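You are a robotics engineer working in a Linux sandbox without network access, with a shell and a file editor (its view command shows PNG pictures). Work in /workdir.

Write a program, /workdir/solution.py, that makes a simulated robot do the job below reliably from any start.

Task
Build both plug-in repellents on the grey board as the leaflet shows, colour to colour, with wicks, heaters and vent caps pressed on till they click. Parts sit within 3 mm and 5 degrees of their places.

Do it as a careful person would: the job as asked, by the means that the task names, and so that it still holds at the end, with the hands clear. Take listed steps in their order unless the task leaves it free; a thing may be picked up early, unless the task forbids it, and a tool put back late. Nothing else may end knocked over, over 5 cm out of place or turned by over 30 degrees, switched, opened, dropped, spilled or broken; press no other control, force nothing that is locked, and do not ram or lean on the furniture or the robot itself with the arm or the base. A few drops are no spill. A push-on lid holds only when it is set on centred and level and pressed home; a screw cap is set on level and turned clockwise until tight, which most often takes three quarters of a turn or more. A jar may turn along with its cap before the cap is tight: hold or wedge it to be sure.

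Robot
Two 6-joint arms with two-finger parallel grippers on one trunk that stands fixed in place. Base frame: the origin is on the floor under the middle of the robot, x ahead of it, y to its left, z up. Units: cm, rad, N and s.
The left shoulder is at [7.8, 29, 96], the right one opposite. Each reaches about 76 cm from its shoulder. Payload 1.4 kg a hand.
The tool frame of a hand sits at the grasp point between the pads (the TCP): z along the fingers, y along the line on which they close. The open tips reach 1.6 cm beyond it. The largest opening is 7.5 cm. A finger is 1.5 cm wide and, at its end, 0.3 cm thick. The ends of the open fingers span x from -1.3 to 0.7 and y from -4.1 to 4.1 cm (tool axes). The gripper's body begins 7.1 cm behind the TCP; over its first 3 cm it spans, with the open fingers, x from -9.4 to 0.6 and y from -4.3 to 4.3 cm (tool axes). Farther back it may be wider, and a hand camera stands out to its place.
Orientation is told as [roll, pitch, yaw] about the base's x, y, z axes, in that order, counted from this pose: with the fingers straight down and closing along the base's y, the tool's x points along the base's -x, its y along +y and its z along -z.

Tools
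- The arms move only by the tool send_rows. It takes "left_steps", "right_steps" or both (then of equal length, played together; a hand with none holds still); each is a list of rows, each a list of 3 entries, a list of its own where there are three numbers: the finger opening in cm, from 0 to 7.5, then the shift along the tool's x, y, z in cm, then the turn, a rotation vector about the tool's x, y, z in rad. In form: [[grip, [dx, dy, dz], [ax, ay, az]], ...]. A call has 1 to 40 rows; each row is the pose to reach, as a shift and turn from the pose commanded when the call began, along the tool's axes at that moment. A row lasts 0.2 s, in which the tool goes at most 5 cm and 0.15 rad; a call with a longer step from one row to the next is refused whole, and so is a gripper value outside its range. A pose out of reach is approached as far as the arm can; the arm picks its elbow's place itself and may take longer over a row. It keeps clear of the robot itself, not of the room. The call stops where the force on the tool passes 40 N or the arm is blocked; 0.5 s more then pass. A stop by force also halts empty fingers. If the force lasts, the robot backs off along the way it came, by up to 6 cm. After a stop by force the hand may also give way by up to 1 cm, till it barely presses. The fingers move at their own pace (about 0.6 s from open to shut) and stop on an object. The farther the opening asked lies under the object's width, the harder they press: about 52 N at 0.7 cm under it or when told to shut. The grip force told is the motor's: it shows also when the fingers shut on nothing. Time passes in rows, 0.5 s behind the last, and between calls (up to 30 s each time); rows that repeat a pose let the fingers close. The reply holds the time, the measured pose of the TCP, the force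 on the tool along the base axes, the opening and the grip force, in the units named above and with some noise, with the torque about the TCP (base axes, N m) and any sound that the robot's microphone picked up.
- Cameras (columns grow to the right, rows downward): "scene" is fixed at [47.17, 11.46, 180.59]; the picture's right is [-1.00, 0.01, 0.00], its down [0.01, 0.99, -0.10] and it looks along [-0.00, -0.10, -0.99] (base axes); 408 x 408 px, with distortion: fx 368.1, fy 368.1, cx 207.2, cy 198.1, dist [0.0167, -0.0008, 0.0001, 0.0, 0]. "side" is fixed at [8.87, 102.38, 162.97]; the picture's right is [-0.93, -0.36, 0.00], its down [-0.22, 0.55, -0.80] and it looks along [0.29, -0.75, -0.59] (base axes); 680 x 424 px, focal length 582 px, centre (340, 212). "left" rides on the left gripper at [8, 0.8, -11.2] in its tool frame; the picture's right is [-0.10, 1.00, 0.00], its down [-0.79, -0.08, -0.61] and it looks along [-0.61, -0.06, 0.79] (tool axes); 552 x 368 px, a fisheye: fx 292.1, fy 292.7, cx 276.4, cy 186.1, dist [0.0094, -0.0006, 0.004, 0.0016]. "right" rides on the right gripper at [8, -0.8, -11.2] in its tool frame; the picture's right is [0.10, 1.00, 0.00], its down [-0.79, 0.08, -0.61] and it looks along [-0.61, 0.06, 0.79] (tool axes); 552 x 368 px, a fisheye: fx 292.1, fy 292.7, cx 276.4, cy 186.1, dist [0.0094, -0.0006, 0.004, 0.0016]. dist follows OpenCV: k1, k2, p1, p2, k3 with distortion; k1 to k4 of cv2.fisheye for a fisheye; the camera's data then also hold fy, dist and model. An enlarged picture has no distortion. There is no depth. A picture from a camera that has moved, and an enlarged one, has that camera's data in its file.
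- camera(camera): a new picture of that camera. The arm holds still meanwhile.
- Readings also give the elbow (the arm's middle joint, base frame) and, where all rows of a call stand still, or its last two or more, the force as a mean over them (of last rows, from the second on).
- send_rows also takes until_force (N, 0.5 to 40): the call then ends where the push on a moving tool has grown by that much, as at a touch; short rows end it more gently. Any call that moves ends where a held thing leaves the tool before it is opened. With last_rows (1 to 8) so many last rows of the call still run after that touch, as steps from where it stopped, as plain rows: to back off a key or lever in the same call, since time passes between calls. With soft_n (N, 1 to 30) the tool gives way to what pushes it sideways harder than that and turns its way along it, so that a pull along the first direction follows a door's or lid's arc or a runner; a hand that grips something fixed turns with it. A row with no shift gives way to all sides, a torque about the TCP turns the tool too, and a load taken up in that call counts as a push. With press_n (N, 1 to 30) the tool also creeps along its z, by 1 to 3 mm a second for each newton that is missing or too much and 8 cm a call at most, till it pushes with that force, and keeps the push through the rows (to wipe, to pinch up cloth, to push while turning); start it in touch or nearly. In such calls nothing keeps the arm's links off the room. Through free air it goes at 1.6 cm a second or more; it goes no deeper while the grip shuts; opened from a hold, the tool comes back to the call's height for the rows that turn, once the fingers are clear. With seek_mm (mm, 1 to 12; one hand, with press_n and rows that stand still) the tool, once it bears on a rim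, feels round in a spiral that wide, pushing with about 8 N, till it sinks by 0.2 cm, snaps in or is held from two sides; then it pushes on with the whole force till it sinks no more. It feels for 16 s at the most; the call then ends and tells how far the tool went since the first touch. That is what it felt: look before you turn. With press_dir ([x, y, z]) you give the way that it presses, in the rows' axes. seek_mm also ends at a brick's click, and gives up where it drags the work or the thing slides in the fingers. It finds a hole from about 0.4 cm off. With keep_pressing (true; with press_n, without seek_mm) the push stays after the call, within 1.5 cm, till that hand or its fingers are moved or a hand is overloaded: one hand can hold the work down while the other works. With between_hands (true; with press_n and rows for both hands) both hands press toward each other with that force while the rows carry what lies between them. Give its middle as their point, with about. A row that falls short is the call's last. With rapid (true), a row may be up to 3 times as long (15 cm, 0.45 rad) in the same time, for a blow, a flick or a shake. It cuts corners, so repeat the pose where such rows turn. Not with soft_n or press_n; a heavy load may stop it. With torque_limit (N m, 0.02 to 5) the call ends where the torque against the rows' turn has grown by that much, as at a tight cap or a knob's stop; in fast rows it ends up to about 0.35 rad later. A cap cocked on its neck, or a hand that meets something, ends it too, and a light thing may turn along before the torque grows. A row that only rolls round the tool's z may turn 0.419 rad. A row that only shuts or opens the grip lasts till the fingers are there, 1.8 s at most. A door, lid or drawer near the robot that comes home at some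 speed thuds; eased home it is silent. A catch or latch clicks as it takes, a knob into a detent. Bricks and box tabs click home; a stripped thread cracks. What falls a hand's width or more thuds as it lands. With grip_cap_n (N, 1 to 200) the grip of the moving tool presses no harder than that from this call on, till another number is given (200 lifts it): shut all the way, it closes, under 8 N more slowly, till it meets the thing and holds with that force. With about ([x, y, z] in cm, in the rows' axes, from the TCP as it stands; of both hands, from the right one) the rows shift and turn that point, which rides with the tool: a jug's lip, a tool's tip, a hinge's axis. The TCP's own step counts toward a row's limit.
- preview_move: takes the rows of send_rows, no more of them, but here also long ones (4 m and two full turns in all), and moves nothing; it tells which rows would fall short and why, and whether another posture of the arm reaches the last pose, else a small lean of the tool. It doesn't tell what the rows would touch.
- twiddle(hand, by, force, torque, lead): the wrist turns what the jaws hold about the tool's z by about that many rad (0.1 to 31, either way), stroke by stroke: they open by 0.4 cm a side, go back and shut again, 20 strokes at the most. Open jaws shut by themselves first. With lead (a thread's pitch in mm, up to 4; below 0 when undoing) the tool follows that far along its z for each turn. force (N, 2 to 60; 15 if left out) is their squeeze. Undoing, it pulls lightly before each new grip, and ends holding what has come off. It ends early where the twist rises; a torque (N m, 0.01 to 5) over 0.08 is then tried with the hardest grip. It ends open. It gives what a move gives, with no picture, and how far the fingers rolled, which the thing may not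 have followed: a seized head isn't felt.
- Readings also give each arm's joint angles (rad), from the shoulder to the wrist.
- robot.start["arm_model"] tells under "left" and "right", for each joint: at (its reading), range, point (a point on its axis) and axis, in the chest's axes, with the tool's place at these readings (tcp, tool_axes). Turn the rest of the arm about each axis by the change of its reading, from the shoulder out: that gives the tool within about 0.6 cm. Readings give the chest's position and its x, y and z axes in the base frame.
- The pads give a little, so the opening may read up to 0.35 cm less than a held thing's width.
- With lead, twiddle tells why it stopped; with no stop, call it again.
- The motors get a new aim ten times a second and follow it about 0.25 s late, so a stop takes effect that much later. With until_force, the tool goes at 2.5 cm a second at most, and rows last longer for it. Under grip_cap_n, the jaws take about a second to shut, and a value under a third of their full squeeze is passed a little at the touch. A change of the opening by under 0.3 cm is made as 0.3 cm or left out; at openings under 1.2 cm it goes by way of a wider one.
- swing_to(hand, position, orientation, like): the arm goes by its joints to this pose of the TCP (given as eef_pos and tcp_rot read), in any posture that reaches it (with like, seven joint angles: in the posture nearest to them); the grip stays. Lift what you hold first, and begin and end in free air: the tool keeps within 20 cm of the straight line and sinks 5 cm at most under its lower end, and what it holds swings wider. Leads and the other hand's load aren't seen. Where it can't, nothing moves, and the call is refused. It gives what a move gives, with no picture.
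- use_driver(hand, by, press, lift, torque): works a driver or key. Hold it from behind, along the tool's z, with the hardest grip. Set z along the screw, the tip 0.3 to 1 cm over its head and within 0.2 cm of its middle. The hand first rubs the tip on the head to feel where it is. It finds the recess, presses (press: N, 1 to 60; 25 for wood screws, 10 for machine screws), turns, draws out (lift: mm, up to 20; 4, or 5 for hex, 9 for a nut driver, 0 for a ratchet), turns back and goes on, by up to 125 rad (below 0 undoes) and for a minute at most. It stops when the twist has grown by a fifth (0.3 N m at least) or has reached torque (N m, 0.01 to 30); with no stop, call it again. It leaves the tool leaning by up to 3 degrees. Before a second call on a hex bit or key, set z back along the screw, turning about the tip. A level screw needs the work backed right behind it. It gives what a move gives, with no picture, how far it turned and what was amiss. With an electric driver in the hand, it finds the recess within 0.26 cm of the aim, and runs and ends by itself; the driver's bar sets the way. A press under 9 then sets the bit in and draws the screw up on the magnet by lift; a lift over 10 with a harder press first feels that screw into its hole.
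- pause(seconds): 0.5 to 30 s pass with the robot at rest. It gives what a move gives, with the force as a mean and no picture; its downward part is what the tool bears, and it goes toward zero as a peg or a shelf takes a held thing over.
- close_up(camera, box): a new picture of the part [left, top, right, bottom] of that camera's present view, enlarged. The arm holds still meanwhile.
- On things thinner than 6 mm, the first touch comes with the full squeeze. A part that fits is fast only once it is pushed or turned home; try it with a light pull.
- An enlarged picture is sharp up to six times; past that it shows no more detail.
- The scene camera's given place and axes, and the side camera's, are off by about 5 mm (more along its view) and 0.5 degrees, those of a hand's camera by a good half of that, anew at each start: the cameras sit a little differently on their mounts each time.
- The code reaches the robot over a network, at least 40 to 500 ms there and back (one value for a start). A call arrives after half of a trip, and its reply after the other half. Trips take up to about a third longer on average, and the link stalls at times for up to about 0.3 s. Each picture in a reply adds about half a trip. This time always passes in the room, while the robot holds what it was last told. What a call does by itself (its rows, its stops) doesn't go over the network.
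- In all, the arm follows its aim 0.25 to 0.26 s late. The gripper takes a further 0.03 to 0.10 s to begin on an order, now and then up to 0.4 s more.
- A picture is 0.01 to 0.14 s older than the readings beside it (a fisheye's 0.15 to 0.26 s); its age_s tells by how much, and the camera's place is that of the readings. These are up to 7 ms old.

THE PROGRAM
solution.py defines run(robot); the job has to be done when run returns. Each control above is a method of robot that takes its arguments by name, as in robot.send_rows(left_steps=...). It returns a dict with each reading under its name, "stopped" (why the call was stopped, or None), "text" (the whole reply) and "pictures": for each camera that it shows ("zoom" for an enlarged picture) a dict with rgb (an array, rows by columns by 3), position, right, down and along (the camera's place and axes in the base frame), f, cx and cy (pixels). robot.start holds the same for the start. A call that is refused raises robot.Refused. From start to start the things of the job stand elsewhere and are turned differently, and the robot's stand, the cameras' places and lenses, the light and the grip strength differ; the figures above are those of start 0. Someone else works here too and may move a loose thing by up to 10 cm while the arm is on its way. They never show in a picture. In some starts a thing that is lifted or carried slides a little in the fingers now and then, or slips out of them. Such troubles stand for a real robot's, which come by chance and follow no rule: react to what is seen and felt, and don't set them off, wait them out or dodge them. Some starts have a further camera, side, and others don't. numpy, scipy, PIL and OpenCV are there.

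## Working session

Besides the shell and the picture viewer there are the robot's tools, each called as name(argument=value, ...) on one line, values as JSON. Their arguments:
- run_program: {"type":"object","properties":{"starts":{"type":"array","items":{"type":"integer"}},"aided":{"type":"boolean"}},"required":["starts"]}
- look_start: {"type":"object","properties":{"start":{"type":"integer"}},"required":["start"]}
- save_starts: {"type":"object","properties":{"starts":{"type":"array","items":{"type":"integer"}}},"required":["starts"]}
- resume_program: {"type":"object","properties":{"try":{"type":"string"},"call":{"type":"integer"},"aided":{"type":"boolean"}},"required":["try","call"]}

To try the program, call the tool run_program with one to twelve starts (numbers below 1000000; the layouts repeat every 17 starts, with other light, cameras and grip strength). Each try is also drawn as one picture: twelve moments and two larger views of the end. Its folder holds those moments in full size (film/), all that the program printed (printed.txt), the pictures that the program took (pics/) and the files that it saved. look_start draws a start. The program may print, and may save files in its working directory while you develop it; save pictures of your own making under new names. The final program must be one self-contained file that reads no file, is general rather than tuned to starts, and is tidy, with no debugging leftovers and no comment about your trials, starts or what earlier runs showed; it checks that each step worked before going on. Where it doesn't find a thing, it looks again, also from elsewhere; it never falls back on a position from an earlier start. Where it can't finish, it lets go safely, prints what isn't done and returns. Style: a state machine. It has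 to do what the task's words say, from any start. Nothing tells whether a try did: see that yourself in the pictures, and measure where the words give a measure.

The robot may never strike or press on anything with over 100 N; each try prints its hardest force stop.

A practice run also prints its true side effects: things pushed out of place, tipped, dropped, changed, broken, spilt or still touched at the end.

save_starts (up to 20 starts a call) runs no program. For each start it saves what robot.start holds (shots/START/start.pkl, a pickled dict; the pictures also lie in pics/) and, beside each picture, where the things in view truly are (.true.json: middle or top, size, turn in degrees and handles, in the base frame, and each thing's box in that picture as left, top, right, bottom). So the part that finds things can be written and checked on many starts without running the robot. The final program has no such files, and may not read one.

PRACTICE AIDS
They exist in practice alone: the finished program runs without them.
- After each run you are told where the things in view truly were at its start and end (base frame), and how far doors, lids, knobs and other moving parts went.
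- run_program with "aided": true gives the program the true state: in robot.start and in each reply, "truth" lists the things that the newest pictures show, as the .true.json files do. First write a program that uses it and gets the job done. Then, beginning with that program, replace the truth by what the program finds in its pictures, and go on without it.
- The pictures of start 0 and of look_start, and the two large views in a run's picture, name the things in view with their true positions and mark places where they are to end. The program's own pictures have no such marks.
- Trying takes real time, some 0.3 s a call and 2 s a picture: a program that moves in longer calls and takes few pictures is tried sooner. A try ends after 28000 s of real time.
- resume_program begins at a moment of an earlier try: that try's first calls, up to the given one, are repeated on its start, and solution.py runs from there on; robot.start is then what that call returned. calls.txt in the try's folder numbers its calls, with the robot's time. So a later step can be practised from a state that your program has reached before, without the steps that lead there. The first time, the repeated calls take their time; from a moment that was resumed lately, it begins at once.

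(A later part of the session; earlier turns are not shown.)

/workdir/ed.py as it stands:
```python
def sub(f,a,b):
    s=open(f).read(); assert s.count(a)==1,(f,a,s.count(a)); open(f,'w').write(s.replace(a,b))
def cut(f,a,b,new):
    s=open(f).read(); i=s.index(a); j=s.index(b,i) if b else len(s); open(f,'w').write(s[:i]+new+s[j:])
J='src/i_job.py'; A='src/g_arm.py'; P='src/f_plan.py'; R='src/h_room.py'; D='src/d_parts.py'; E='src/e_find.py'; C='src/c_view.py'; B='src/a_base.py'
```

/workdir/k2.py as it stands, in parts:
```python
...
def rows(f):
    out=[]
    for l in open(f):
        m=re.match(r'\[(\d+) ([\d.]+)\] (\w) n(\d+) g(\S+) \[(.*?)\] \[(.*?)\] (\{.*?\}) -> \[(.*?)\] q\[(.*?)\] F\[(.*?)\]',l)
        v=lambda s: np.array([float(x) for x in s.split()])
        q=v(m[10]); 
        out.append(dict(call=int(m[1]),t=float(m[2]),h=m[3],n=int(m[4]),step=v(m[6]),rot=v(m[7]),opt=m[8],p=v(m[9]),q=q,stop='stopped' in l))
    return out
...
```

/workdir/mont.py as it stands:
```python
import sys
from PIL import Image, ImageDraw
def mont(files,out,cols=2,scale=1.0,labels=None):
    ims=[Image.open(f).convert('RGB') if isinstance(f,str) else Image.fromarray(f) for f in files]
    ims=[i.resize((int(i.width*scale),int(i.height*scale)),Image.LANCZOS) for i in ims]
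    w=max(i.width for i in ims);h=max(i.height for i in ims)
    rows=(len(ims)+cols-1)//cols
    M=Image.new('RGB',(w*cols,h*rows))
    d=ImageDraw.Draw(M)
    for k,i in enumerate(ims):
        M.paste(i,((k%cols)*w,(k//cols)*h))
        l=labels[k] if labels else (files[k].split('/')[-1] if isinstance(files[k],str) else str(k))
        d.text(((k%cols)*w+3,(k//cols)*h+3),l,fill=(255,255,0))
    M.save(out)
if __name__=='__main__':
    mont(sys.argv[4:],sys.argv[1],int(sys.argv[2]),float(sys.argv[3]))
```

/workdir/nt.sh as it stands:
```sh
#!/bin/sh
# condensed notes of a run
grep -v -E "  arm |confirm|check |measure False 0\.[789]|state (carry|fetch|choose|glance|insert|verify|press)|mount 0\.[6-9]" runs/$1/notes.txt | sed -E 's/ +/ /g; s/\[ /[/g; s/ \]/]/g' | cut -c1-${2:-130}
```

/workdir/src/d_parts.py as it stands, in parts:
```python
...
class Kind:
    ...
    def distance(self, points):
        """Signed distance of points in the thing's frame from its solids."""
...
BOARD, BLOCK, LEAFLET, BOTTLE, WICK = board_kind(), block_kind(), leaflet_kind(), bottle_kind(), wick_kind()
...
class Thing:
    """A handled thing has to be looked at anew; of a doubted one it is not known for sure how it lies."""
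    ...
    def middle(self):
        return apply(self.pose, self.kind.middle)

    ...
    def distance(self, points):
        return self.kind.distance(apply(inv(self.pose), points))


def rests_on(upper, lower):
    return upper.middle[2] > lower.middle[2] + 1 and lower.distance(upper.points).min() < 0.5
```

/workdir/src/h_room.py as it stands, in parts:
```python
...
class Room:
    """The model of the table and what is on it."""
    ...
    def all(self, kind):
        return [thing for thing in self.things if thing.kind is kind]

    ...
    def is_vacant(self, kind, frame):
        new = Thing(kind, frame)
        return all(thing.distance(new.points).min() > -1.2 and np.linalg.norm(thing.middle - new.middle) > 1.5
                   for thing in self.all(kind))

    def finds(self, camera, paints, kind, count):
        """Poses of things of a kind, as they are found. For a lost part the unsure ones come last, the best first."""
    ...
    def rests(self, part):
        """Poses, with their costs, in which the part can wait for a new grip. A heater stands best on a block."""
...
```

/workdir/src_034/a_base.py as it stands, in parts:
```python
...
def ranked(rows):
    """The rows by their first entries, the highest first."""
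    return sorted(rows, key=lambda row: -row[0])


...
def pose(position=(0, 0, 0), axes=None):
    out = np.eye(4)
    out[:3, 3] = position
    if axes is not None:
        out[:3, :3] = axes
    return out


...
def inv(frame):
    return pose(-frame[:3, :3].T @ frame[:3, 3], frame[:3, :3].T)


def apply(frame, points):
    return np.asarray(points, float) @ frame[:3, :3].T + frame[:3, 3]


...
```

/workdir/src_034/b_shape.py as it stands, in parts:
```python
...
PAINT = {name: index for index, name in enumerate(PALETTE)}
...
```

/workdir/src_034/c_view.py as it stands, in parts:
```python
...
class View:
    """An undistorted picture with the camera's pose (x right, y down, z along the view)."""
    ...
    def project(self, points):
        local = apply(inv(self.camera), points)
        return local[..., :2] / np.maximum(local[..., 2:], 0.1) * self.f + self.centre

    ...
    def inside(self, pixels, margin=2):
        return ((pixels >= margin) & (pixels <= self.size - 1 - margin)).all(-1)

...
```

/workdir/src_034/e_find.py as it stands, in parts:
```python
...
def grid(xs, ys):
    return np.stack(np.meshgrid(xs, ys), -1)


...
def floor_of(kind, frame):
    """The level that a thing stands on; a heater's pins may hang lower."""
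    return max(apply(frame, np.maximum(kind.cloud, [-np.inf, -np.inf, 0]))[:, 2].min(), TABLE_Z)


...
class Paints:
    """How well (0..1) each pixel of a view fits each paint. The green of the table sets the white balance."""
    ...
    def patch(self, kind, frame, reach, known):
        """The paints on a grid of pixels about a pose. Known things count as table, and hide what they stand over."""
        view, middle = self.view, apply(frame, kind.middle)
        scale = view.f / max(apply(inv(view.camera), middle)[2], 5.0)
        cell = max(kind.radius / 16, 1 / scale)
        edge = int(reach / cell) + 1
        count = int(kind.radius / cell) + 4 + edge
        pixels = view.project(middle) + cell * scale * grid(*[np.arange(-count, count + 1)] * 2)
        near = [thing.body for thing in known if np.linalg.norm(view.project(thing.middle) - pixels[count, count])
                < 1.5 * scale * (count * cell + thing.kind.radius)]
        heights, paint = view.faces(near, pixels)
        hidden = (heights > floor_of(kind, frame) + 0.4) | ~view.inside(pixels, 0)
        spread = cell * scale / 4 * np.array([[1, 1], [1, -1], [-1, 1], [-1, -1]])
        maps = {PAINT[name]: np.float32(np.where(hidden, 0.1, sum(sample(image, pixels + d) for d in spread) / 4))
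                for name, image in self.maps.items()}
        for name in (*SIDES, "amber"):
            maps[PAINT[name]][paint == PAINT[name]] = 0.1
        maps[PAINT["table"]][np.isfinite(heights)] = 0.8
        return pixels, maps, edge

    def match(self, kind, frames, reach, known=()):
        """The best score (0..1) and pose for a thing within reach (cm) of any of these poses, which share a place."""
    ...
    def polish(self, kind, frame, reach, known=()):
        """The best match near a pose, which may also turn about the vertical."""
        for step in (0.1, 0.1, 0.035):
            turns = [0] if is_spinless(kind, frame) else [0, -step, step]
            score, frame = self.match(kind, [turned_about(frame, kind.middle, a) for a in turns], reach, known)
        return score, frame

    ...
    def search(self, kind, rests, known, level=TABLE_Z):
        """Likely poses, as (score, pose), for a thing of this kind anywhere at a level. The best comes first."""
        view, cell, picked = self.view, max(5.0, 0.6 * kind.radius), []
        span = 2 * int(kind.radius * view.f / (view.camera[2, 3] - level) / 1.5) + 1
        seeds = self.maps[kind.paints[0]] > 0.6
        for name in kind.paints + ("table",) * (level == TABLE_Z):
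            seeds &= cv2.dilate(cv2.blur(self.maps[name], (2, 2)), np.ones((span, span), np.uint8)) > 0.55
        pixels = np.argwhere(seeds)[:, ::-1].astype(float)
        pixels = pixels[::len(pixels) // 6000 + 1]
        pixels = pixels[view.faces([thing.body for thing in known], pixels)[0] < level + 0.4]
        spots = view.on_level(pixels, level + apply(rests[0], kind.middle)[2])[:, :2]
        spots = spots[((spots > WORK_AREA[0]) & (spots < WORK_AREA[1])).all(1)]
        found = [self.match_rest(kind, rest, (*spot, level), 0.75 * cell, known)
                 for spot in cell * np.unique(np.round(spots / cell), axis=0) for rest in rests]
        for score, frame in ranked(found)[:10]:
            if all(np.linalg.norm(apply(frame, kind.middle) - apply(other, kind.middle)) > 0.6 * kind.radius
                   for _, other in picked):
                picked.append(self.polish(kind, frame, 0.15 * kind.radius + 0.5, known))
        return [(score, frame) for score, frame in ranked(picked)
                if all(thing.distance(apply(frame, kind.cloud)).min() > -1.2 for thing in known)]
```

```bash
cd /workdir; head -c 5000 runs/037_start3004/notes.txt | cut -c1-170 | head -70; grep -c . runs/037_start3004/notes.txt; grep "state" runs/037_start3004/notes.txt | cut -c1-60 | head -12
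```

```text
[0 0s 0] state survey
[4 10s 53] confirm board 0.75 0.95 [55.97  7.62 77.2 ] [-0.  0.  1.]
[4 10s 53] confirm leaflet 0.57 0.13 [66.45  6.87 87.25] [-0.   -0.5   0.87]
[4 10s 53] confirm leaflet 0.47 0.07 [30.3   8.63 87.25] [ 0.   -0.5   0.87]
[5 10s 59] confirm block 0.71 0.88 [53.77 25.41 76.35] [ 0. -0.  1.]
[6 10s 60] confirm block 0.74 0.92 [ 52.56 -13.32  76.35] [ 0. -0.  1.]
[7 10s 62] confirm heater 0.88 0.9 [56.95 25.1  79.7 ] [-0.  0.  1.]
[8 10s 64] confirm heater 0.88 0.83 [ 55.74 -13.25  79.7 ] [-0.  0.  1.]
[9 10s 66] confirm cap 0.89 0.86 [37.07 35.17 74.85] [0. 0. 1.]
[10 10s 67] confirm cap 0.95 0.88 [ 40.28 -30.18  74.85] [0. 0. 1.]
[11 10s 69] confirm bottle 0.74 0.7 [ 37.24 -12.64  76.7 ] [0. 0. 1.]
[12 10s 70] confirm bottle 0.79 0.7 [58.46 34.58 76.7 ] [0. 0. 1.]
[13 10s 84] confirm wick 0.94 0.88 [38.57  5.74 75.15] [-1.  0.  0.]
[13 10s 84] confirm wick 0.78 0.57 [40.52  6.67 75.15] [-1. -0. -0.]
[14 10s 86] confirm wick 0.91 0.86 [42.12 -4.15 75.15] [-1.  0.  0.]
[14 10s 86] confirm wick 0.83 0.59 [40.06 -3.41 75.15] [-1. -0.  0.]
[15 10s 91] confirm leaflet 0.65 0.34 [54.8  -9.91 87.25] [ 0.   -0.5   0.87]
[15 10s 91] state choose
[15 10s 95] choose ('bottle', 'orange') [ 37.24 -12.64  76.7 ] [None, None, None, None] None
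[15 10s 95] state make_room
[15 10s 152] drag push left 3.7 [ 37.24 -12.64  76.7 ] [ 2.83 -2.83  0.  ]
[17 62s 231] mount 0.95 [-0.35  0.15  0.25]
[18 62s 234] sight bottle False 0.82 [-1.15 -1.87  1.18] [-4.   -0.33 -0.1 ] [ 0.01 -0.07  1.  ]
[18 62s 234]   arm left [ 1.17  1.57 -0.85] [4.   0.32 0.  ] q [-0.97  0.62  1.76  0.15 -0.1  -0.15] [ 3.04 -1.62  1.08]
[20 64s 240] sight bottle False 0.73 [-0.21 -0.22  0.07] [ 0.17 -0.34 -0.02] [0.01 0.   1.  ]
[20 64s 240]   arm left [ 1.46  1.79 -0.99] [3.84 0.54 0.09] q [-1.01  0.61  1.8   0.07 -0.1  -0.2 ] [ 3.15 -1.48  0.81]
[22 67s 247] down None [ 0.01 -0.05 -0.13] [-1.4  1.6  0.6]
[23 70s 257] pushed [ 3.64 -3.7   0.19] [-1.1  0.8 -0.1] None
[24 72s 263] state survey
[26 79s 279] check board 0.62 [0. 0. 0.]
[26 79s 279] check block 0.71 [0. 0. 0.]
[27 79s 281] confirm block 0.52 0.98 [ 52.55 -13.32  76.35] [ 0. -0.  1.]
[27 79s 281] check block 0.52 [-0. -0. -0.]
[27 79s 281] check heater 0.8 [0. 0. 0.]
[27 79s 281] check heater 0.34 gone
[27 79s 281] check cap 0.81 [0. 0. 0.]
[27 79s 281] check cap 0.94 [0. 0. 0.]
[28 79s 284] confirm bottle 0.71 0.64 [ 39.74 -15.64  76.7 ] [0. 0. 1.]
[28 79s 284] check bottle 0.57 [-0.33 -0.17 -0.  ]
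[28 79s 284] check bottle 0.58 [0. 0. 0.]
[28 79s 284] check wick 0.49 [0. 0. 0.]
[28 79s 285] check wick 0.32 gone
[34 79s 350] confirm wick 0.53 0.18 [ 85.16 -27.99  75.15] [-1.  0. -0.]
[34 79s 350] confirm wick 0.54 0.22 [ 85.16 -29.09  75.15] [-1. -0. -0.]
[34 79s 350] confirm wick 0.54 0.22 [ 85.16 -29.09  75.15] [-1. -0. -0.]
[34 79s 350] confirm wick 0.54 0.19 [ 85.19 -26.95  75.04] [-0.98  0.    0.2 ]
[41 79s 426] confirm heater 0.8 0.1 [ 55.12 -13.55  81.37] [0.1 0.  1. ]
[41 79s 426] confirm heater 0.75 0.09 [ 55.12 -12.25  82.35] [0.03 0.32 0.95]
[41 79s 427] confirm heater 0.51 0.1 [53.28 -9.1  84.7 ] [-0.14 -0.98  0.18]
[41 79s 427] confirm heater 0.66 0.07 [ 54.63 -12.55  82.62] [-0.34 -0.44 -0.83]
[41 79s 427] confirm heater 0.63 0.06 [ 56.4  -14.25  81.69] [ 0.93 -0.26  0.27]
[41 79s 428] confirm heater 0.65 0.06 [ 55.49 -13.28  81.86] [-0.9  -0.18 -0.4 ]
[42 79s 434] confirm heater 0.53 0.11 [ 50.87 -12.88  81.05] [0.17 0.22 0.96]
[42 79s 434] confirm heater 0.73 0.08 [ 54.73 -11.34  82.29] [ 0.06 -0.04  1.  ]
[42 79s 434] confirm heater 0.5 0.08 [ 52.64 -10.4   84.2 ] [ 0.25 -0.95 -0.19]
[42 79s 435] confirm heater 0.67 0.08 [ 54.34 -12.33  82.53] [-0.34 -0.44 -0.83]
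[42 79s 435] confirm heater 0.6 0.08 [ 56.09 -15.    82.65] [0.96 0.02 0.27]
[42 79s 435] confirm heater 0.63 0.05 [ 55.23 -13.2   82.47] [-0.95 -0.26 -0.16]
[48 79s 598] confirm wick 0.62 0.13 [66.26 27.23 75.04] [-0.98 -0.04  0.19]
[48 79s 598] confirm wick 0.53 0.2 [64.02 26.7  75.15] [-1.  0.  0.]
[48 79s 598] confirm wick 0.62 0.17 [66.38 27.02 75.04] [-0.98 -0.03  0.2 ]
[48 79s 598] confirm wick 0.61 0.16 [66.34 26.94 75.05] [-0.98 -0.    0.2 ]
[49 79s 619] confirm wick 0.62 0.17 [66.49 27.02 75.05] [-0.98 -0.    0.2 ]
[49 79s 620] confirm wick 0.5 0.17 [63.99 26.76 75.04] [-0.98 -0.   -0.2 ]
[49 79s 620] confirm wick 0.62 0.18 [66.53 27.01 75.04] [-0.98 -0.03  0.2 ]
[49 79s 620] confirm wick 0.62 0.16 [66.31 26.94 75.05] [-0.98 -0.    0.2 ]
[51 79s 657] confirm wick 0.79 0.12 [37.44  6.84 76.05] [-0.88  0.1   0.47]
[51 79s 657] confirm wick 0.7 0.19 [39.33  7.65 75.95] [-0.88  0.12  0.46]
[51 79s 657] confirm wick 0.79 0.12 [37.44  6.84 76.05] [-0.88  0.1   0.47]
[51 79s 657] confirm wick 0.75 0.23 [37.71  6.5  75.02] [-0.91  0.4   0.1 ]
806
[0 0s 0] state survey
[15 10s 91] state choose
[15 10s 95] state make_room
[24 72s 263] state survey
[57 79s 766] state choose
[57 79s 770] state inspect
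[60 242s 800] state choose
[60 242s 804] state make_room
[67 293s 945] state survey
[104 300s 1451] state choose
[104 300s 1456] state inspect
[106 459s 1485] state choose
```

```bash
cd /workdir && ls runs/037_start3004/pics | head -8; python3 mont.py m.png 3 1.0 $(ls runs/037_start3004/pics/*.png | sed -n '1,9p')
```

```text
000_left.json
000_left.png
000_right.json
000_right.png
000_scene.json
000_scene.png
000_side.json
000_side.png
```

View /workdir/m.png

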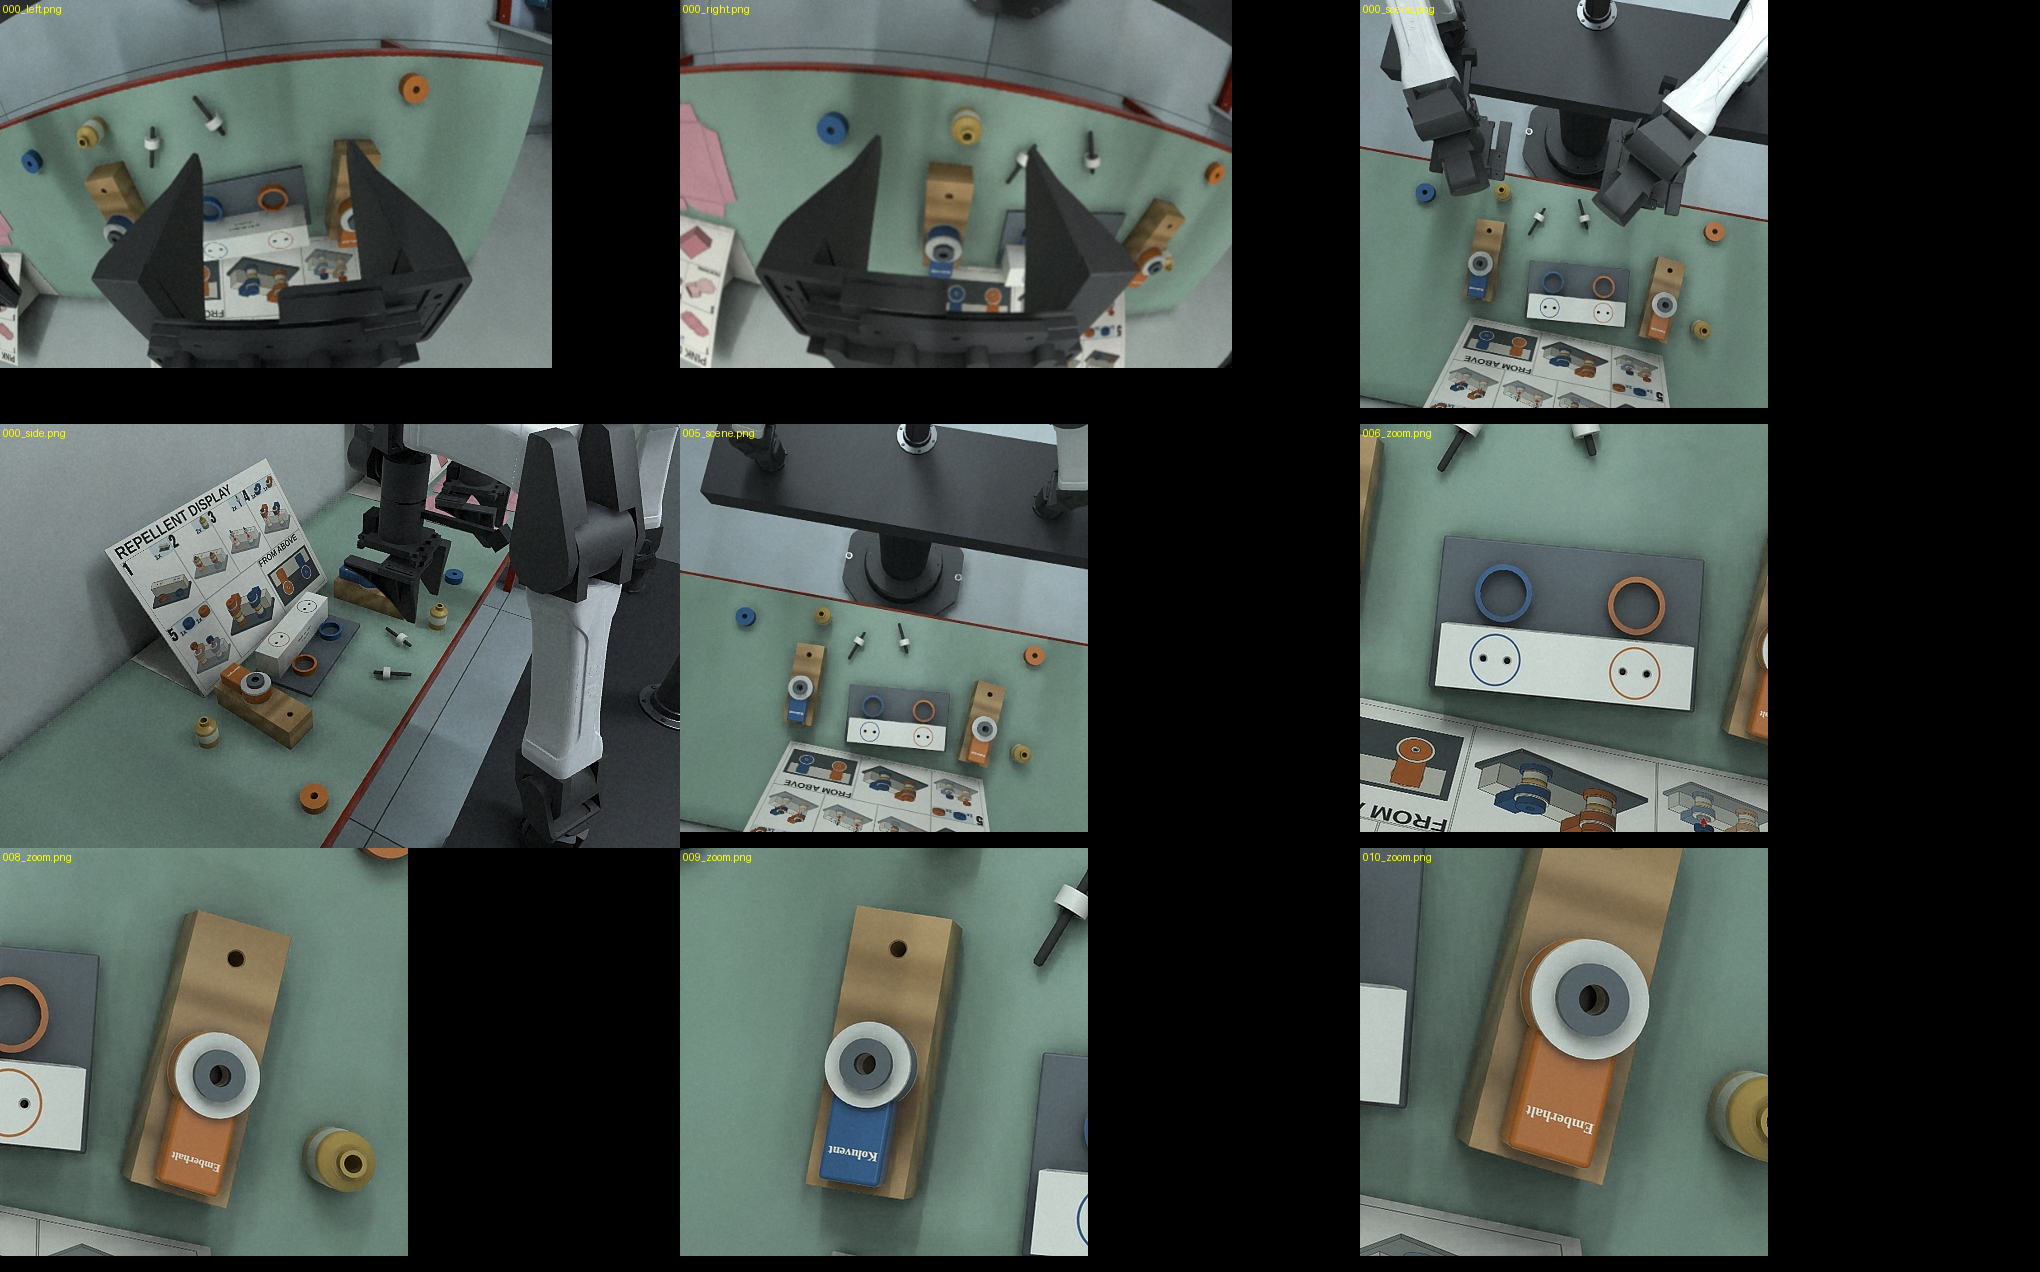

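```bash
cd /workdir && cat lay.py; cat tr.py | head -30; ls shots | wc -l; ls shots | sort -n | tr '\n' ' '; ls shots/0 shots/0/pics; cat runs/037_start3004/pics/005_scene.json; ls runs | wc -l; head -30 h_survey.py
```

```text
from dv import *
def make():
    out={}
    for s in range(17):
        k=[0,1,36,3,4,5,6,7,8,9,10,45,12,13,14,15,16][s]
        T=from_truth(tr.truth(k)); T=[t for t in T if t.kind is not BLOCK]
        T+=[Thing(BLOCK,t.pose@inv(HEATER_ON_BLOCK)) for t in T if t.kind.name=='heater']
        if not any(t.kind is LEAFLET for t in T):
            P=Paints(View(tr.start(k)['pictures']['scene'])); T.append(Thing(LEAFLET,P.search(LEAFLET,LEAFLET.rests,[t for t in T if t.kind is BOARD])[0][1]))
        for t in T:
            if t.kind is WICK:
                sc=np.zeros(4)
                for j in range(s,1100,17):
                    if os.path.exists(f'shots/{j}'):
                        for c in ('scene','side'):
                            if c in tr.start(j)['pictures']:
                                P=Paints(View(tr.start(j)['pictures'][c])); sc+=[max(P.match(WICK,[turned_about(t.pose,WICK.middle,a*np.pi/2)],2.0,[o for o in T if o is not t])[0]-0.4,0) for a in range(4)]
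                print('   wick',t.middle,sc)
                if sc.argmax()%2 and sc.max()>0.2: t.pose=turned_about(t.pose,WICK.middle,sc.argmax()*np.pi/2); print('   TURNED')
        spots=grid(*[np.arange(low, high, 2.5) for low, high in WORK_AREA.T]).reshape(-1,2); ok=np.zeros(len(spots),bool)
        for j in range(s,1100,17):
            if os.path.exists(f'shots/{j}'):
                for c in ('scene','side'):
                    if c in tr.start(j)['pictures']: ok|=Paints(View(tr.start(j)['pictures'][c])).bare(spots,5.5)
        out[s]=([(t.kind.name,t.kind.paints,t.pose) for t in T],spots[ok]); print(s,len(T),ok.sum())
    pickle.dump(out,open('v/layouts.pkl','wb'))
def kind_of(n,p): return dict(board=BOARD,block=BLOCK,leaflet=LEAFLET,bottle=BOTTLE,wick=WICK).get(n) or (HEATER if n=='heater' else CAP)[p[0]]
def layout(s):
    T,spots=pickle.load(open('v/layouts.pkl','rb'))[s]
    class R: start=tr.start(s)
    room=Room(R); room.things+=[Thing(kind_of(n,p),P) for n,p,P in T]; room.spots=spots
    L=room.all(LEAFLET)[0].pose; a=-np.pi/4*(s in (8,10,11,13)); room.things.append(Thing(WALL,pose(L[:3,3]*[1,1,0])@spin(Z*a)@pose(X*WALL_BEHIND_LEAFLET)))
    return room
if __name__=='__main__': make()
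import json,glob,pickle
def truth(s):
    out={}
    for f in glob.glob(f'/workdir/shots/{s}/pics/*.true.json'):
        for th in json.load(open(f))['things']:
            if 'size' in th: out[(th['name'],tuple(th['centre']))]=th
    return list(out.values())
def start(s): return pickle.load(open(f'/workdir/shots/{s}/start.pkl','rb'))
113
0 1 2 3 4 5 6 7 8 9 10 11 12 13 14 15 16 17 18 19 20 25 27 28 30 34 35 36 37 42 44 45 47 1000 1001 1002 1003 1004 1005 1006 1007 1008 1009 1010 1011 1012 1013 1014 1015 1016 1017 1018 1019 1020 1021 1022 1023 1024 1025 1026 1027 1028 1029 1030 1031 1032 1033 1034 1035 1036 1037 1038 1039 1040 1041 1042 1043 1044 1045 1046 1047 1048 1049 1050 1051 1052 1053 1054 1055 1056 1057 1058 1059 1060 1061 1062 1063 1064 1065 1066 1067 1068 1069 1070 1071 1072 1073 1074 1075 1076 1077 1078 1079 shots/0:
pics
start.pkl

shots/0/pics:
000_left.json
000_left.png
000_left.true.json
000_right.json
000_right.png
000_right.true.json
000_scene.json
000_scene.png
000_scene.true.json
000_side.json
000_side.png
000_side.true.json
{"position": [53.67, 4.95, 179.72], "right": [-0.1841, 0.9829, 0.0], "down": [0.9681, 0.1814, -0.173], "along": [-0.17, -0.0319, -0.9849], "f": 469.7, "cx": 207.2, "cy": 198.1, "fy": 469.7, "dist": [0.0167, -0.0008, 0.0001, 0.0, 0], "model": "radial", "age_s": 0.106}120

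import pickle, time
class Rec:
    def __init__(s,r): s.r=r; s.start=r.start; s.log=[]; s.Refused=r.Refused
    def __getattr__(s,n):
        def f(**k):
            o=getattr(s.r,n)(**k); s.log.append((n,k,o)); return o
        return f
def run(robot):
    robot=Rec(robot); room=Room(robot)
    arms=[Arm(robot,h) for h in HANDS]
    for a in arms: a.park(room.things)
    room.survey()
    print([(t.kind.name,t.middle[:2].round(0).tolist()) for t in room.things[1:]])
    pickle.dump(dict(log=robot.log,start=robot.start,things=[(t.kind.name,t.kind.paints,t.pose) for t in room.things[1:]]),open('log.pkl','wb'))
```

```bash
cd /workdir && cat > lf.py <<'E'
from lay import *
import json
LAY=pickle.load(open('v/layouts.pkl','rb'))
def load(p):
    d=json.load(open(p[:-3]+'json')); d['rgb']=cv2.imread(p)[...,::-1].copy()
    if np.any(d.get('dist',0)): d['rgb']=cv2.undistort(d['rgb'],np.array([[d['f'],0,d['cx']],[0,d['f'],d['cy']],[0,0,1.]]),np.array(d['dist'],float))
    return View(d)
def items():
    out={}
    for f in sorted(glob.glob('runs/*_start*')):
        s=int(f.split('start')[1]); ps=[p for p in sorted(glob.glob(f+'/pics/*_scene.png')) if '/000_' not in p]
        if ps: out[s,'scene']=ps[0]
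        if os.path.exists(f+'/pics/000_side.png'): out[s,'side']=f+'/pics/000_side.png'
    for f in glob.glob('shots/*'):
        s=int(f[6:])
        for c in ('scene','side'):
            if os.path.exists(f+f'/pics/000_{c}.png'): out.setdefault((s,c),f+f'/pics/000_{c}.png')
    return out
def truth(s,name): return [P for n,p,P in LAY[s%17][0] if n==name]
def seen_part(v,T):
    g=grid(np.linspace(-21,21,15),np.linspace(0,30.6,11)).reshape(-1,2); return v.inside(v.project(apply(T,np.c_[g[:,0],0*g[:,0],g[:,1]]))).mean()
if __name__=='__main__':
    I=items(); rows=[]
    for (s,c),p in sorted(I.items()):
        rows.append((seen_part(load(p),truth(s,'leaflet')[0]),s,c))
    for c in ('scene','side'):
        a=np.array([r[0] for r in rows if r[2]==c]); print(c,len(a),np.histogram(a,[0,.1,.2,.3,.4,.5,.6,.7,.8,.9,1.01])[0])
    print([(round(float(a),2),s) for a,s,c in sorted(rows)[:30] if c=='scene'])
    for s in range(17): T=truth(s,'leaflet')[0]; B=truth(s,'board')[0]; print(s,T[:3,3].round(1),round(np.degrees(math.atan2(T[1,0],T[0,0]))),(inv(T@inv(LEAFLET.rests[0]))@B)[:2,3].round(1))
E
python3 lf.py
```

```text
scene 190 [  0   0   0   0   0   0   2   1   9 178]
side 191 [  0   0   0   0   0   0   0   0   0 191]
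[(0.68, 3004), (0.69, 1024), (0.78, 1057), (0.81, 173), (0.81, 1015), (0.82, 1066), (0.84, 1074), (0.85, 3), (0.87, 1002), (0.87, 1040), (0.89, 1038), (0.89, 1049), (0.91, 80), (0.91, 1041), (0.93, 1058), (0.93, 2010), (0.93, 7), (0.94, 19), (0.95, 190), (0.95, 1007), (0.96, 2004), (0.96, 69), (0.96, 96), (0.96, 1014), (0.96, 1055), (0.97, 194), (0.97, 1032), (0.98, 1006)]
0 [63.2  2.9 74. ] -84 [ -4.2 -17.4]
1 [64.3 16.5 74. ] -90 [  0.9 -18.5]
2 [54.   2.1 74. ] -89 [ -3.  -17.2]
3 [63.6  9.1 74. ] -88 [  4.9 -19.2]
4 [64.8  5.1 74. ] -86 [  2.1 -18.6]
5 [64.6 -2.7 74. ] -86 [-10.  -25.4]
6 [64.7 15.8 74. ] -92 [ -0.6 -18.4]
7 [68.6 -0.4 74. ] -92 [ -0.4 -18.9]
8 [65.5 -1.  74. ] -137 [  7.  -26.3]
9 [59.4 -1.8 74. ] -92 [ -1.9 -19.5]
10 [61.5 -1.8 74. ] -136 [ -2.5 -24.9]
11 [63.1  0.6 74. ] -135 [  0.3 -26.1]
12 [64.5  6.5 74. ] -88 [ -0.7 -16.7]
13 [62.7  0.4 74. ] -133 [  2.6 -17.3]
14 [64.4  6.  74. ] -86 [ -2.4 -17.3]
15 [54.2  5.  74. ] -90 [  0.9 -16.7]
16 [70.6 14.2 74. ] -88 [ -3.5 -30.3]
```

```bash
cd /workdir && cat > lf2.py <<'E'
from lf import *
def cropped(v,T,part):
    foot,top=v.project(apply(T,np.array([[0,0,0],[0,0,30.6]]))); d=top-foot; ax=np.abs(d).argmax(); cut=int((foot+part*d)[ax])
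    if not 0<cut<v.size[ax]: return v
    sl=[slice(None)]*2; c=v.centre+0.5
    if d[ax]>0: sl[1-ax]=slice(0,cut)
    else: sl[1-ax]=slice(cut,None); c[ax]-=cut
    return View(dict(right=X,down=Y,along=Z,position=0*Z,f=v.f,cx=c[0],cy=c[1],rgb=v.rgb[tuple(sl)].copy()),v.camera)
class Cam:
    def look(s,p): raise RuntimeError
def find(v,s):
    class R: start={'pictures':{}}
    room=Room(R); P=Paints(v); B=truth(s,'board')[0]
    room.things.append(Thing(BOARD,P.polish(BOARD,B,2.5,room.things)[1]))
    return next(room.finds(Cam(),P,LEAFLET,1),None)
if __name__=='__main__':
    I=items(); part=float(sys.argv[1]); step=int(sys.argv[2]); cam=sys.argv[3] if len(sys.argv)>3 else 'scene'; errs=[]; t0=time.time()
    keys=[k for k in sorted(I) if k[1]==cam][::step]+[(s,cam) for s in (3004,1024,1057) if (s,cam) in I]
    for s,c in keys:
        v=load(I[s,c]); T=truth(s,'leaflet')[0]
        if part<1: v=cropped(v,T,part)
        F=find(v,s); e=np.inf if F is None else np.linalg.norm(apply(F,LEAFLET.cloud)-apply(T,LEAFLET.cloud),axis=1).max(); errs.append(e)
        if e>4: print(s,round(seen_part(v,T),2),round(e,1),None if F is None else (F-T)[:2,3].round(0),end='; ',flush=True)
    errs=np.array(errs); print('\n',len(errs),'none',np.isinf(errs).sum(),'wrong',((errs>4)&np.isfinite(errs)).sum(),'median',np.median(errs).round(1),round((time.time()-t0)/len(errs),1),'s each')
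E
(python3 lf2.py 0.6 6 > o1.txt 2>&1 &) ; python3 lf2.py 1 6; sleep 20; cat o1.txt
```

```text
1066 0.82 4.1 [-1. -2.]; 3004 0.68 inf None; 3004 0.68 inf None; 
 35 none 2 wrong 1 median 2.8 0.7 s each
0 0.64 inf None; 12 0.62 inf None; 18 0.62 7.7 [-7. -1.]; 27 0.61 64.2 [11. -1.]; 69 0.55 inf None; 102 0.6 inf None; 115 0.61 inf None; 1000 0.63 inf None; 1006 0.59 46.7 [-4. 18.]; 1012 0.61 inf None; 1018 0.61 inf None; 1024 0.65 inf None; 1054 0.6 48.0 [-1. 21.]; 1060 0.62 10.0 [-6. -1.]; 1066 0.63 inf None; 1072 0.61 inf None; 1078 0.61 inf None; 2004 0.55 inf None; 2016 0.62 65.2 [-14. -11.]; 3004 0.63 inf None; 3004 0.63 inf None; 1024 0.65 inf None; 
 35 none 16 wrong 6 median 64.2 0.6 s each
```

```bash
cd /workdir && cat > e51.py <<'E'
from ed import *
sub(E,'''        hidden = (heights > floor_of(kind, frame) + 0.4) | ~view.inside(pixels, 0)
''','''        hidden, beyond = heights > floor_of(kind, frame) + 0.4, ~view.inside(pixels, 0)
''')
sub(E,'''        maps[PAINT["table"]][np.isfinite(heights)] = 0.8
''','''        maps[PAINT["table"]][np.isfinite(heights)] = 0.8
        for image in maps.values():
            image[beyond] = 0.45 if kind is LEAFLET else 0.1
''')
sub(E,'''        """The paints on a grid of pixels about a pose. Known things count as table, and hide what they stand over."""
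''','''        """The paints on a grid of pixels about a pose.

        Known things count as table, and hide what they stand over. The leaflet may well reach out of the picture."""
''')
sub(E,'''        return [(score, frame) for score, frame in ranked(picked)
                if all(thing.distance(apply(frame, kind.cloud)).min() > -1.2 for thing in known)]
''','''        return [(score, frame) for score, frame in ranked(picked)
                if not any(overlap(Thing(kind, frame), thing) for thing in known)]
''')
sub(D,'''def rests_on(upper, lower):''','''def overlap(one, other):
    return min(one.distance(other.points).min(), other.distance(one.points).min()) < -1.2


def rests_on(upper, lower):''')
sub(R,'''        return all(thing.distance(new.points).min() > -1.2 and np.linalg.norm(thing.middle - new.middle) > 1.5
                   for thing in self.all(kind))''','''        return not any(overlap(thing, new) or np.linalg.norm(thing.middle - new.middle) < 1.5
                       for thing in self.all(kind))''')
E
python3 e51.py; (python3 lf2.py 0.6 6 > o1.txt 2>&1 &) ; python3 lf2.py 1 6; sleep 10; cat o1.txt
```

```text
 35 none 0 wrong 0 median 2.0 0.7 s each

 35 none 0 wrong 0 median 2.0 0.5 s each
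```

```bash
cd /workdir && cat > e52.py <<'E'
from ed import *
sub(D,'''def overlap(one, other):
    return min(one.distance(other.points).min(), other.distance(one.points).min()) < -1.2
''','''def overlap(new, known):
    return min(known.distance(new.points).min(), new.distance(known.middle[None])[0]) < -1.2
''')
sub(R,"overlap(thing, new)","overlap(new, thing)")
E
python3 e52.py; (python3 lf2.py 0.4 3 > o1.txt 2>&1; python3 lf2.py 1 2 side >> o1.txt 2>&1) & python3 lf2.py 1 1; wait; cat o1.txt
```

```text
1037 0.98 4.5 [1. 0.]; 1071 1.0 5.4 [ 1. -1.]; 2006 1.0 4.5 [2. 0.]; 
 193 none 0 wrong 3 median 1.8 0.7 s each
15 0.48 4.4 [-1.  1.]; 
 67 none 0 wrong 1 median 1.9 0.6 s each
0 1.0 inf None; 2 1.0 inf None; 4 1.0 inf None; 10 1.0 inf None; 12 1.0 inf None; 16 1.0 38.7 [14. 30.]; 18 1.0 inf None; 27 1.0 inf None; 30 1.0 inf None; 37 1.0 inf None; 47 1.0 inf None; 70 1.0 inf None; 79 1.0 inf None; 81 1.0 inf None; 103 1.0 inf None; 138 1.0 inf None; 173 1.0 inf None; 193 1.0 12.0 [ -1. -12.]; 196 1.0 4.1 [-3. -3.]; 1003 1.0 inf None; 1007 1.0 4.1 [ 0. -1.]; 1015 1.0 inf None; 1019 1.0 inf None; 1023 1.0 inf None; 1029 1.0 inf None; 1033 1.0 inf None; 1035 1.0 inf None; 1037 1.0 4.3 [ 1. -0.]; 1039 1.0 inf None; 1043 1.0 38.7 [-12. -11.]; 1049 1.0 inf None; 1053 1.0 inf None; 1059 1.0 inf None; 1063 1.0 8.9 [-2. -7.]; 1069 1.0 inf None; 1071 1.0 inf None; 1073 1.0 inf None; 2005 1.0 inf None; 2007 1.0 inf None; 2021 1.0 inf None; 2023 1.0 4.0 [ 1. -0.]; 3004 1.0 inf None; 
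 99 none 34 wrong 8 median 2.8 1.1 s each
```

```bash
cd /workdir && for s in 3000 3002; do echo == $s; ./nt.sh 037_start$s 150 | grep -v -E "confirm|check|measure|  arm|mount|state (rec|sur)" | sed -n '/DROPPED/,$p' | head -32; done
```

```text
== 3000
[22 44s 158] DROPPED bottle 15 19 [45.23 13.1 84.34]
[23 47s 165] HEARD thud, thud
[23 47s 165] TROUBLE the bottle slipped in the fingers
[26 50s 175] sight board False 0.92 [-0.32 -0.41 0.58] [-1.23 1.7 -0.38] [0. 0.04 1.]
[27 50s 185] seated [-0. 0. 0.32] [0. 0. 0.] 0.0
[27 50s 185] TROUBLE the bottle does not sit on its place
[66 61s 427] choose ('bottle', 'blue') [46.67 -27.75 76.7] [6.8, 11.3, 3.5, 11.1] ('right', 1.55, True)
[69 130s 456] sight bottle False 0.87 [0.15 0.79 0.38] [1.38 -1.73 0.03] [0.03 0.02 1.]
[71 133s 463] down None [-0.05 0.03 0.01] [0.3 -0.8 0.3]
[72 135s 467] gripped 0.0 44.3 [-0.12 0.13 0.04]
[73 136s 469] TROUBLE the fingers missed the bottle
[115 142s 703] state look_around
[166 238s 998] choose ('bottle', 'orange') [47.54 -27.57 76.7] [3.0, 3.1, 3.1, 3.2] ('right', 1.55, True)
[169 284s 1033] sight bottle True 0.88 [0.01 0.06 -0.05] [-1.55 0.24 0.] [0.01 -0.03 1.]
[171 288s 1042] down None [0.06 -0.09 -0.1] [0.4 0.7 -0.1]
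[172 290s 1047] gripped 1.4 27.9 [-0.06 -0.13 0.2]
[175 295s 1072] sight board False 0.94 [0.45 -0.35 0.2] [0.94 1.01 -0.15] [0.02 0. 1.]
[175 295s 1072] held [-0.2 -0.01 0.04] [0.06 0.53 -0.05]
[175 295s 1072] align [0.47 -0.26 6.61] 0.65
[177 297s 1084] sight board False 0.9 [-0.03 -0.03 -0.04] [0.11 0.11 0.07] [0. 0. 1.]
[177 297s 1084] held [0.03 0.02 0.02] [-0.11 1.21 0.11]
[177 297s 1084] align [0.14 0.45 2.02] 0.47
[179 299s 1092] sight board False 0.89 [0.12 0. 0.1] [0.05 -0.17 -0.11] [-0. -0. 1.]
[179 299s 1093] held [0.02 -0.01 -0.] [0.05 0.49 -0.05]
[179 299s 1093] align [0.03 0.1 1.71] 0.11
[180 301s 1103] lowered False [-0.12 0.02 -0.05] [-1.3 0.4 4.9]
[183 304s 1116] sight board False 0.93 [-0.18 0.1 0.12] [-0.1 0.07 0.15] [-0. 0. 1.]
[183 304s 1116] seated [0.01 -0.03 0.1] [0.67 -0.61 0.] 0.05
[184 304s 1119] choose ('bottle', 'blue') [46.84 -24.79 76.73] [4.7] ('right', 1.55, True)
[186 309s 1146] sight bottle True 0.14 [2.22 0.79 1.58] [0.45 1. 0.05] [-0.02 0. 1.]
[186 309s 1146] TROUBLE the bottle is not where it was
[230 329s 1446] choose ('bottle', 'blue') [46.22 2.73 83.11] [10.9] ('right', 3.5, False)
== 3002
[43 79s 297] DROPPED bottle 14 18 [51.74 21.38 89.07]
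[44 82s 303] TROUBLE the bottle slipped in the fingers
[49 90s 331] choose ('bottle', 'blue') [71.1 9.73 75.77] [None] None
[49 90s 331] state inspect
[51 99s 358] sight bottle True 0.8 [-0.08 -0.3 0.36] [-1.84 0.07 2.04] [-1. -0. 0.03]
[51 99s 358] choose ('bottle', 'blue') [71.1 9.73 75.77] [None] None
[51 99s 358] state make_room
[51 99s 360] TROUBLE the bottle is out of reach
[54 109s 386] choose ('bottle', 'blue') [71.1 9.73 75.77] [None] None
[54 109s 386] state make_room
[54 109s 387] TROUBLE the bottle is out of reach
[55 109s 391] choose ('bottle', 'blue') [71.1 9.73 75.77] [None] None
[55 109s 391] state make_room
[55 109s 392] TROUBLE the bottle is out of reach
[56 109s 397] choose ('bottle', 'blue') [71.1 9.73 75.77] [None] None
[56 109s 397] state make_room
[56 109s 398] TROUBLE the bottle is out of reach
[57 109s 402] choose ('bottle', 'blue') [71.1 9.73 75.77] [None] None
[57 109s 402] state make_room
[57 109s 403] TROUBLE the bottle is out of reach
[58 109s 407] choose ('bottle', 'blue') [71.1 9.73 75.77] [None] None
[58 109s 407] state make_room
[58 109s 408] TROUBLE the bottle is out of reach
[59 109s 412] state finish
```

```bash
cd /workdir && echo == 3003; ./nt.sh 037_start3003 150 | grep -v -E "confirm|check|measure|  arm|mount|state (rec|sur)" | sed -n '/DROPPED wick/,$p' | head -16; echo == 3006;  ./nt.sh 037_start3006 150 | grep -v -E "confirm|check|measure|  arm|mount|state (rec|sur)" | sed -n '/DROPPED heater/,$p' | head -50; for f in runs/*/; do s=${f##*start}; s=${s%/}; if [ $((s % 17)) = 11 ]; then echo $f $(grep -E "choose \('wick'.* \[7[67]\.|drag" $f/notes.txt | cut -c1-110 | head -3); fi; done
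```

```text
== 3003
[125 248s 855] DROPPED wick 15 19 [48.82 19.17 85.93]
[126 250s 860] HEARD thud
[126 250s 860] TROUBLE the wick slipped in the fingers
[129 254s 870] sight board False 0.85 [-0.52 -0.7 -0.33] [0.04 0.2 -0.28] [0. 0. 1.]
[130 254s 877] seated [0. -0. 1.] [0. 0. 0.] 0.0
[130 254s 877] TROUBLE the wick does not sit on its place
[152 264s 1010] choose ('wick', 'orange') [77.47 20.88 75.15] [None, None, None, None] None
[152 264s 1010] state make_room
[152 264s 1011] TROUBLE the wick is out of reach
[173 264s 1146] choose ('wick', 'orange') [77.47 20.88 75.15] [None, None, None, None] None
[173 264s 1146] state make_room
[173 264s 1147] TROUBLE the wick is out of reach
[193 264s 1263] choose ('wick', 'orange') [77.47 20.88 75.15] [None, None, None, None] None
[193 264s 1263] state make_room
[193 264s 1263] TROUBLE the wick is out of reach
[212 264s 1377] choose ('wick', 'orange') [77.47 20.88 75.15] [None, None, None, None] None
== 3006
[142 258s 883] DROPPED heater 4 8 [55.88 12.87 86.36]
[143 260s 889] TROUBLE the heater slipped in the fingers
[146 264s 897] sight board False 0.85 [0.02 -0.42 0.14] [-0.11 -0.3 0.25] [0. 0.01 1.]
[147 264s 906] seated [0. 0. 0.6] [0. 0. 0.] 0.0
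[147 264s 906] TROUBLE the heater does not sit on its place
[162 274s 1071] choose ('heater', 'blue') [56.98 -14.67 79.7] [None, 2.8] ('right', 5.0, True)
[164 332s 1110] sight heater False 0.89 [-0.02 -0.27 -0.25] [0.02 0.26 2.31] [-0. -0. 1.]
[166 334s 1118] down None [0.01 0.08 -0.09] [-2. 0. 0.1]
[167 336s 1124] gripped 4.89 26.1 [-0.1 0.06 0.16]
[170 340s 1144] sight board False 0.85 [0.1 0.18 0.05] [-0.23 -0.27 -0.27] [0. 0. 1.]
[170 340s 1145] held [-0.06 0.01 -0.08] [0.11 -0.12 -0.14]
[170 340s 1145] align [-0.05 -0.06 4.92] 0.16
[172 342s 1155] sight board False 0.84 [-0.09 0.05 0.05] [0.08 -0.06 0.2] [-0. 0. 1.]
[172 342s 1155] held [-0.01 -0. -0.] [0.01 -0.13 0.02]
[172 342s 1155] align [0.2 0.04 2.96] 0.23
[173 345s 1171] lowered True [-0.18 -0.42 1.07] [-2.1 -0.8 -0.6]
[177 349s 1185] sight board False 0.77 [0.25 0. 0.42] [0.28 -0.22 0.28] [-0. 0. 1.]
[177 349s 1185] seated [-0.01 -0.01 0.03] [2.27 1.01 0.81] 0.2
[179 353s 1198] touch [0.01 0.24 -0.1] [0.19 -0.21 5.18]
[180 355s 1206] push 19 [-2.07 -1.07 16.84] [57.24 1.53 83.89] False
[181 357s 1215] HEARD snap
[181 357s 1215] push 29 [2.06 1.33 24.51] [56.87 1.12 82.87] True
[182 358s 1223] eased [-0.05 0.22 -0.2] [-2.9 -2.5 1.7]
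[184 360s 1230] sight board False 0.77 [-0.25 -0.01 -0.34] [-0.2 0.36 -0.19] [0. -0.01 1.]
[184 360s 1230] seated [0.03 -0.01 0.05] [-0.15 -0.08 0.97] 0.1
[185 360s 1237] choose ('heater', 'orange') [53.39 17.45 79.15] [44.2] ('right', 3.0, False)
[185 360s 1237] state inspect
[188 377s 1315] sight heater True 0.58 [-0.4 -0.53 -1.8] [175.05 -37.77 -12.14] [1. -0.02 -0.01]
[188 377s 1316] choose ('heater', 'orange') [52.98 16.92 79.15] [None] None
[188 377s 1316] state make_room
[188 377s 1324] TROUBLE the heater is out of reach
[192 414s 1418] choose ('heater', 'orange') [53.17 16.47 79.15] [None] None
[192 414s 1418] state make_room
[192 414s 1428] drag push left 6.5 [53.17 16.47 79.15] [-2.83 -2.83 0.]
[194 442s 1490] sight heater False 0.37 [-0.23 0.09 0.44] [-0.44 -0.68 -0.5] [1. -0.1 -0.]
[194 442s 1490] TROUBLE the heater is not where it was
[198 451s 1535] choose ('heater', 'orange') [53.17 16.47 79.15] [None] None
[198 451s 1535] state inspect
[200 471s 1639] sight heater True 0.58 [-0.34 0.39 -0.26] [1.81 5.82 -0.09] [0.98 -0.21 0.01]
[200 471s 1643] choose ('heater', 'orange') [53.17 16.47 80.98] [8.2] ('left', 3.0, True)
[202 504s 1711] sight heater False 0.6 [0.36 0.54 0.29] [-9.05 1.08 6.61] [0.98 -0.1 -0.16]
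[204 507s 1721] sight heater False 0.45 [0.04 -0.21 -0.15] [-0.56 -0.05 0.14] [0.99 -0.11 -0.01]
[208 515s 1753] down stopped in row 7 (left hand): the force on the tool changed by as much as was asked; the commanded pose now lies on the row's lin
[208 515s 1753] TROUBLE the fingers don't get down to the heater
[225 522s 1916] choose ('heater', 'orange') [51.5 16.68 79.91] [9.7] ('left', 5.0, False)
[227 578s 1984] sight heater True 0.46 [1.05 -0.23 3.39] [-160.61 7.42 67.06] [0.7 0.7 0.15]
[227 578s 1984] TROUBLE the heater is not where it was
[255 616s 2448] state look_around
[277 716s 2705] choose ('heater', 'orange') [51.69 20.35 81.02] [6.9] ('left', 3.0, True)
[279 793s 2757] sight heater True 0.13 [0.31 -4.09 -0.01] [11.38 -2.48 1.94] [0.97 -0.1 0.2]
runs/023_start28/ [56 103s 415] state drag [56 103s 416] drag left 18.4 [77.96 21.73 75.15] [-9.82 9.98 0. ] [63 126s 476] state drag
runs/024_start79/ [14 10s 81] drag left 2.2 [37.35 -0.48 76.35] [ 2.86 -2.02 0. ]
runs/025_start96/ [206 452s 1834] choose ('wick', 'orange') [77.87 21.62 75.15] [None] None [206 452s 1834] drag left 19.6 [68.04 20.26 76.35] [-3.49 0.32 -0. ] [219 471s 1916] choose ('wick', 'orange') [77.87 21.62 75.15] [30.6] ('left', 0.7, False)
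runs/027_start181/ [153 345s 1605] choose ('wick', 'orange') [77.81 21.87 75.15] [None] None [153 345s 1605] drag left 19.9 [68.05 20.48 76.35] [-3.48 0.33 -0. ] [166 369s 1751] choose ('wick', 'orange') [77.81 21.87 75.15] [34.6] ('left', 0.7, False)
runs/028_start198/
runs/033_start215/ [97 165s 746] drag left 21.1 [68.71 19.31 76.35] [-3.48 0.34 -0. ]
runs/034_start2000/ [88 168s 668] drag left 21.1 [68.21 19.39 76.35] [-3.48 0.33 -0. ]
runs/035_start2017/ [101 249s 893] choose ('wick', 'orange') [77.21 21.95 75.15] [None] None [101 249s 893] drag left 16.8 [67.51 20.47 76.35] [-3.49 0.29 -0. ] [116 277s 1039] choose ('wick', 'orange') [77.21 21.95 75.15] [32.0] ('left', 0.7, False)
runs/036_start2017/ [100 271s 1126] choose ('wick', 'orange') [77.2 21.95 75.15] [None] None [100 271s 1127] drag shove left 17.4 [67.51 20.47 76.35] [-3.49 0.29 -0. ] [113 296s 1261] choose ('wick', 'orange') [77.2 21.95 75.15] [31.8] ('left', 0.7, False)
runs/037_start3003/ [152 264s 1010] choose ('wick', 'orange') [77.47 20.88 75.15] [None, None, None, None] None [173 264s 1146] choose ('wick', 'orange') [77.47 20.88 75.15] [None, None, None, None] None [193 264s 1263] choose ('wick', 'orange') [77.47 20.88 75.15] [None, None, None, None] None
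```

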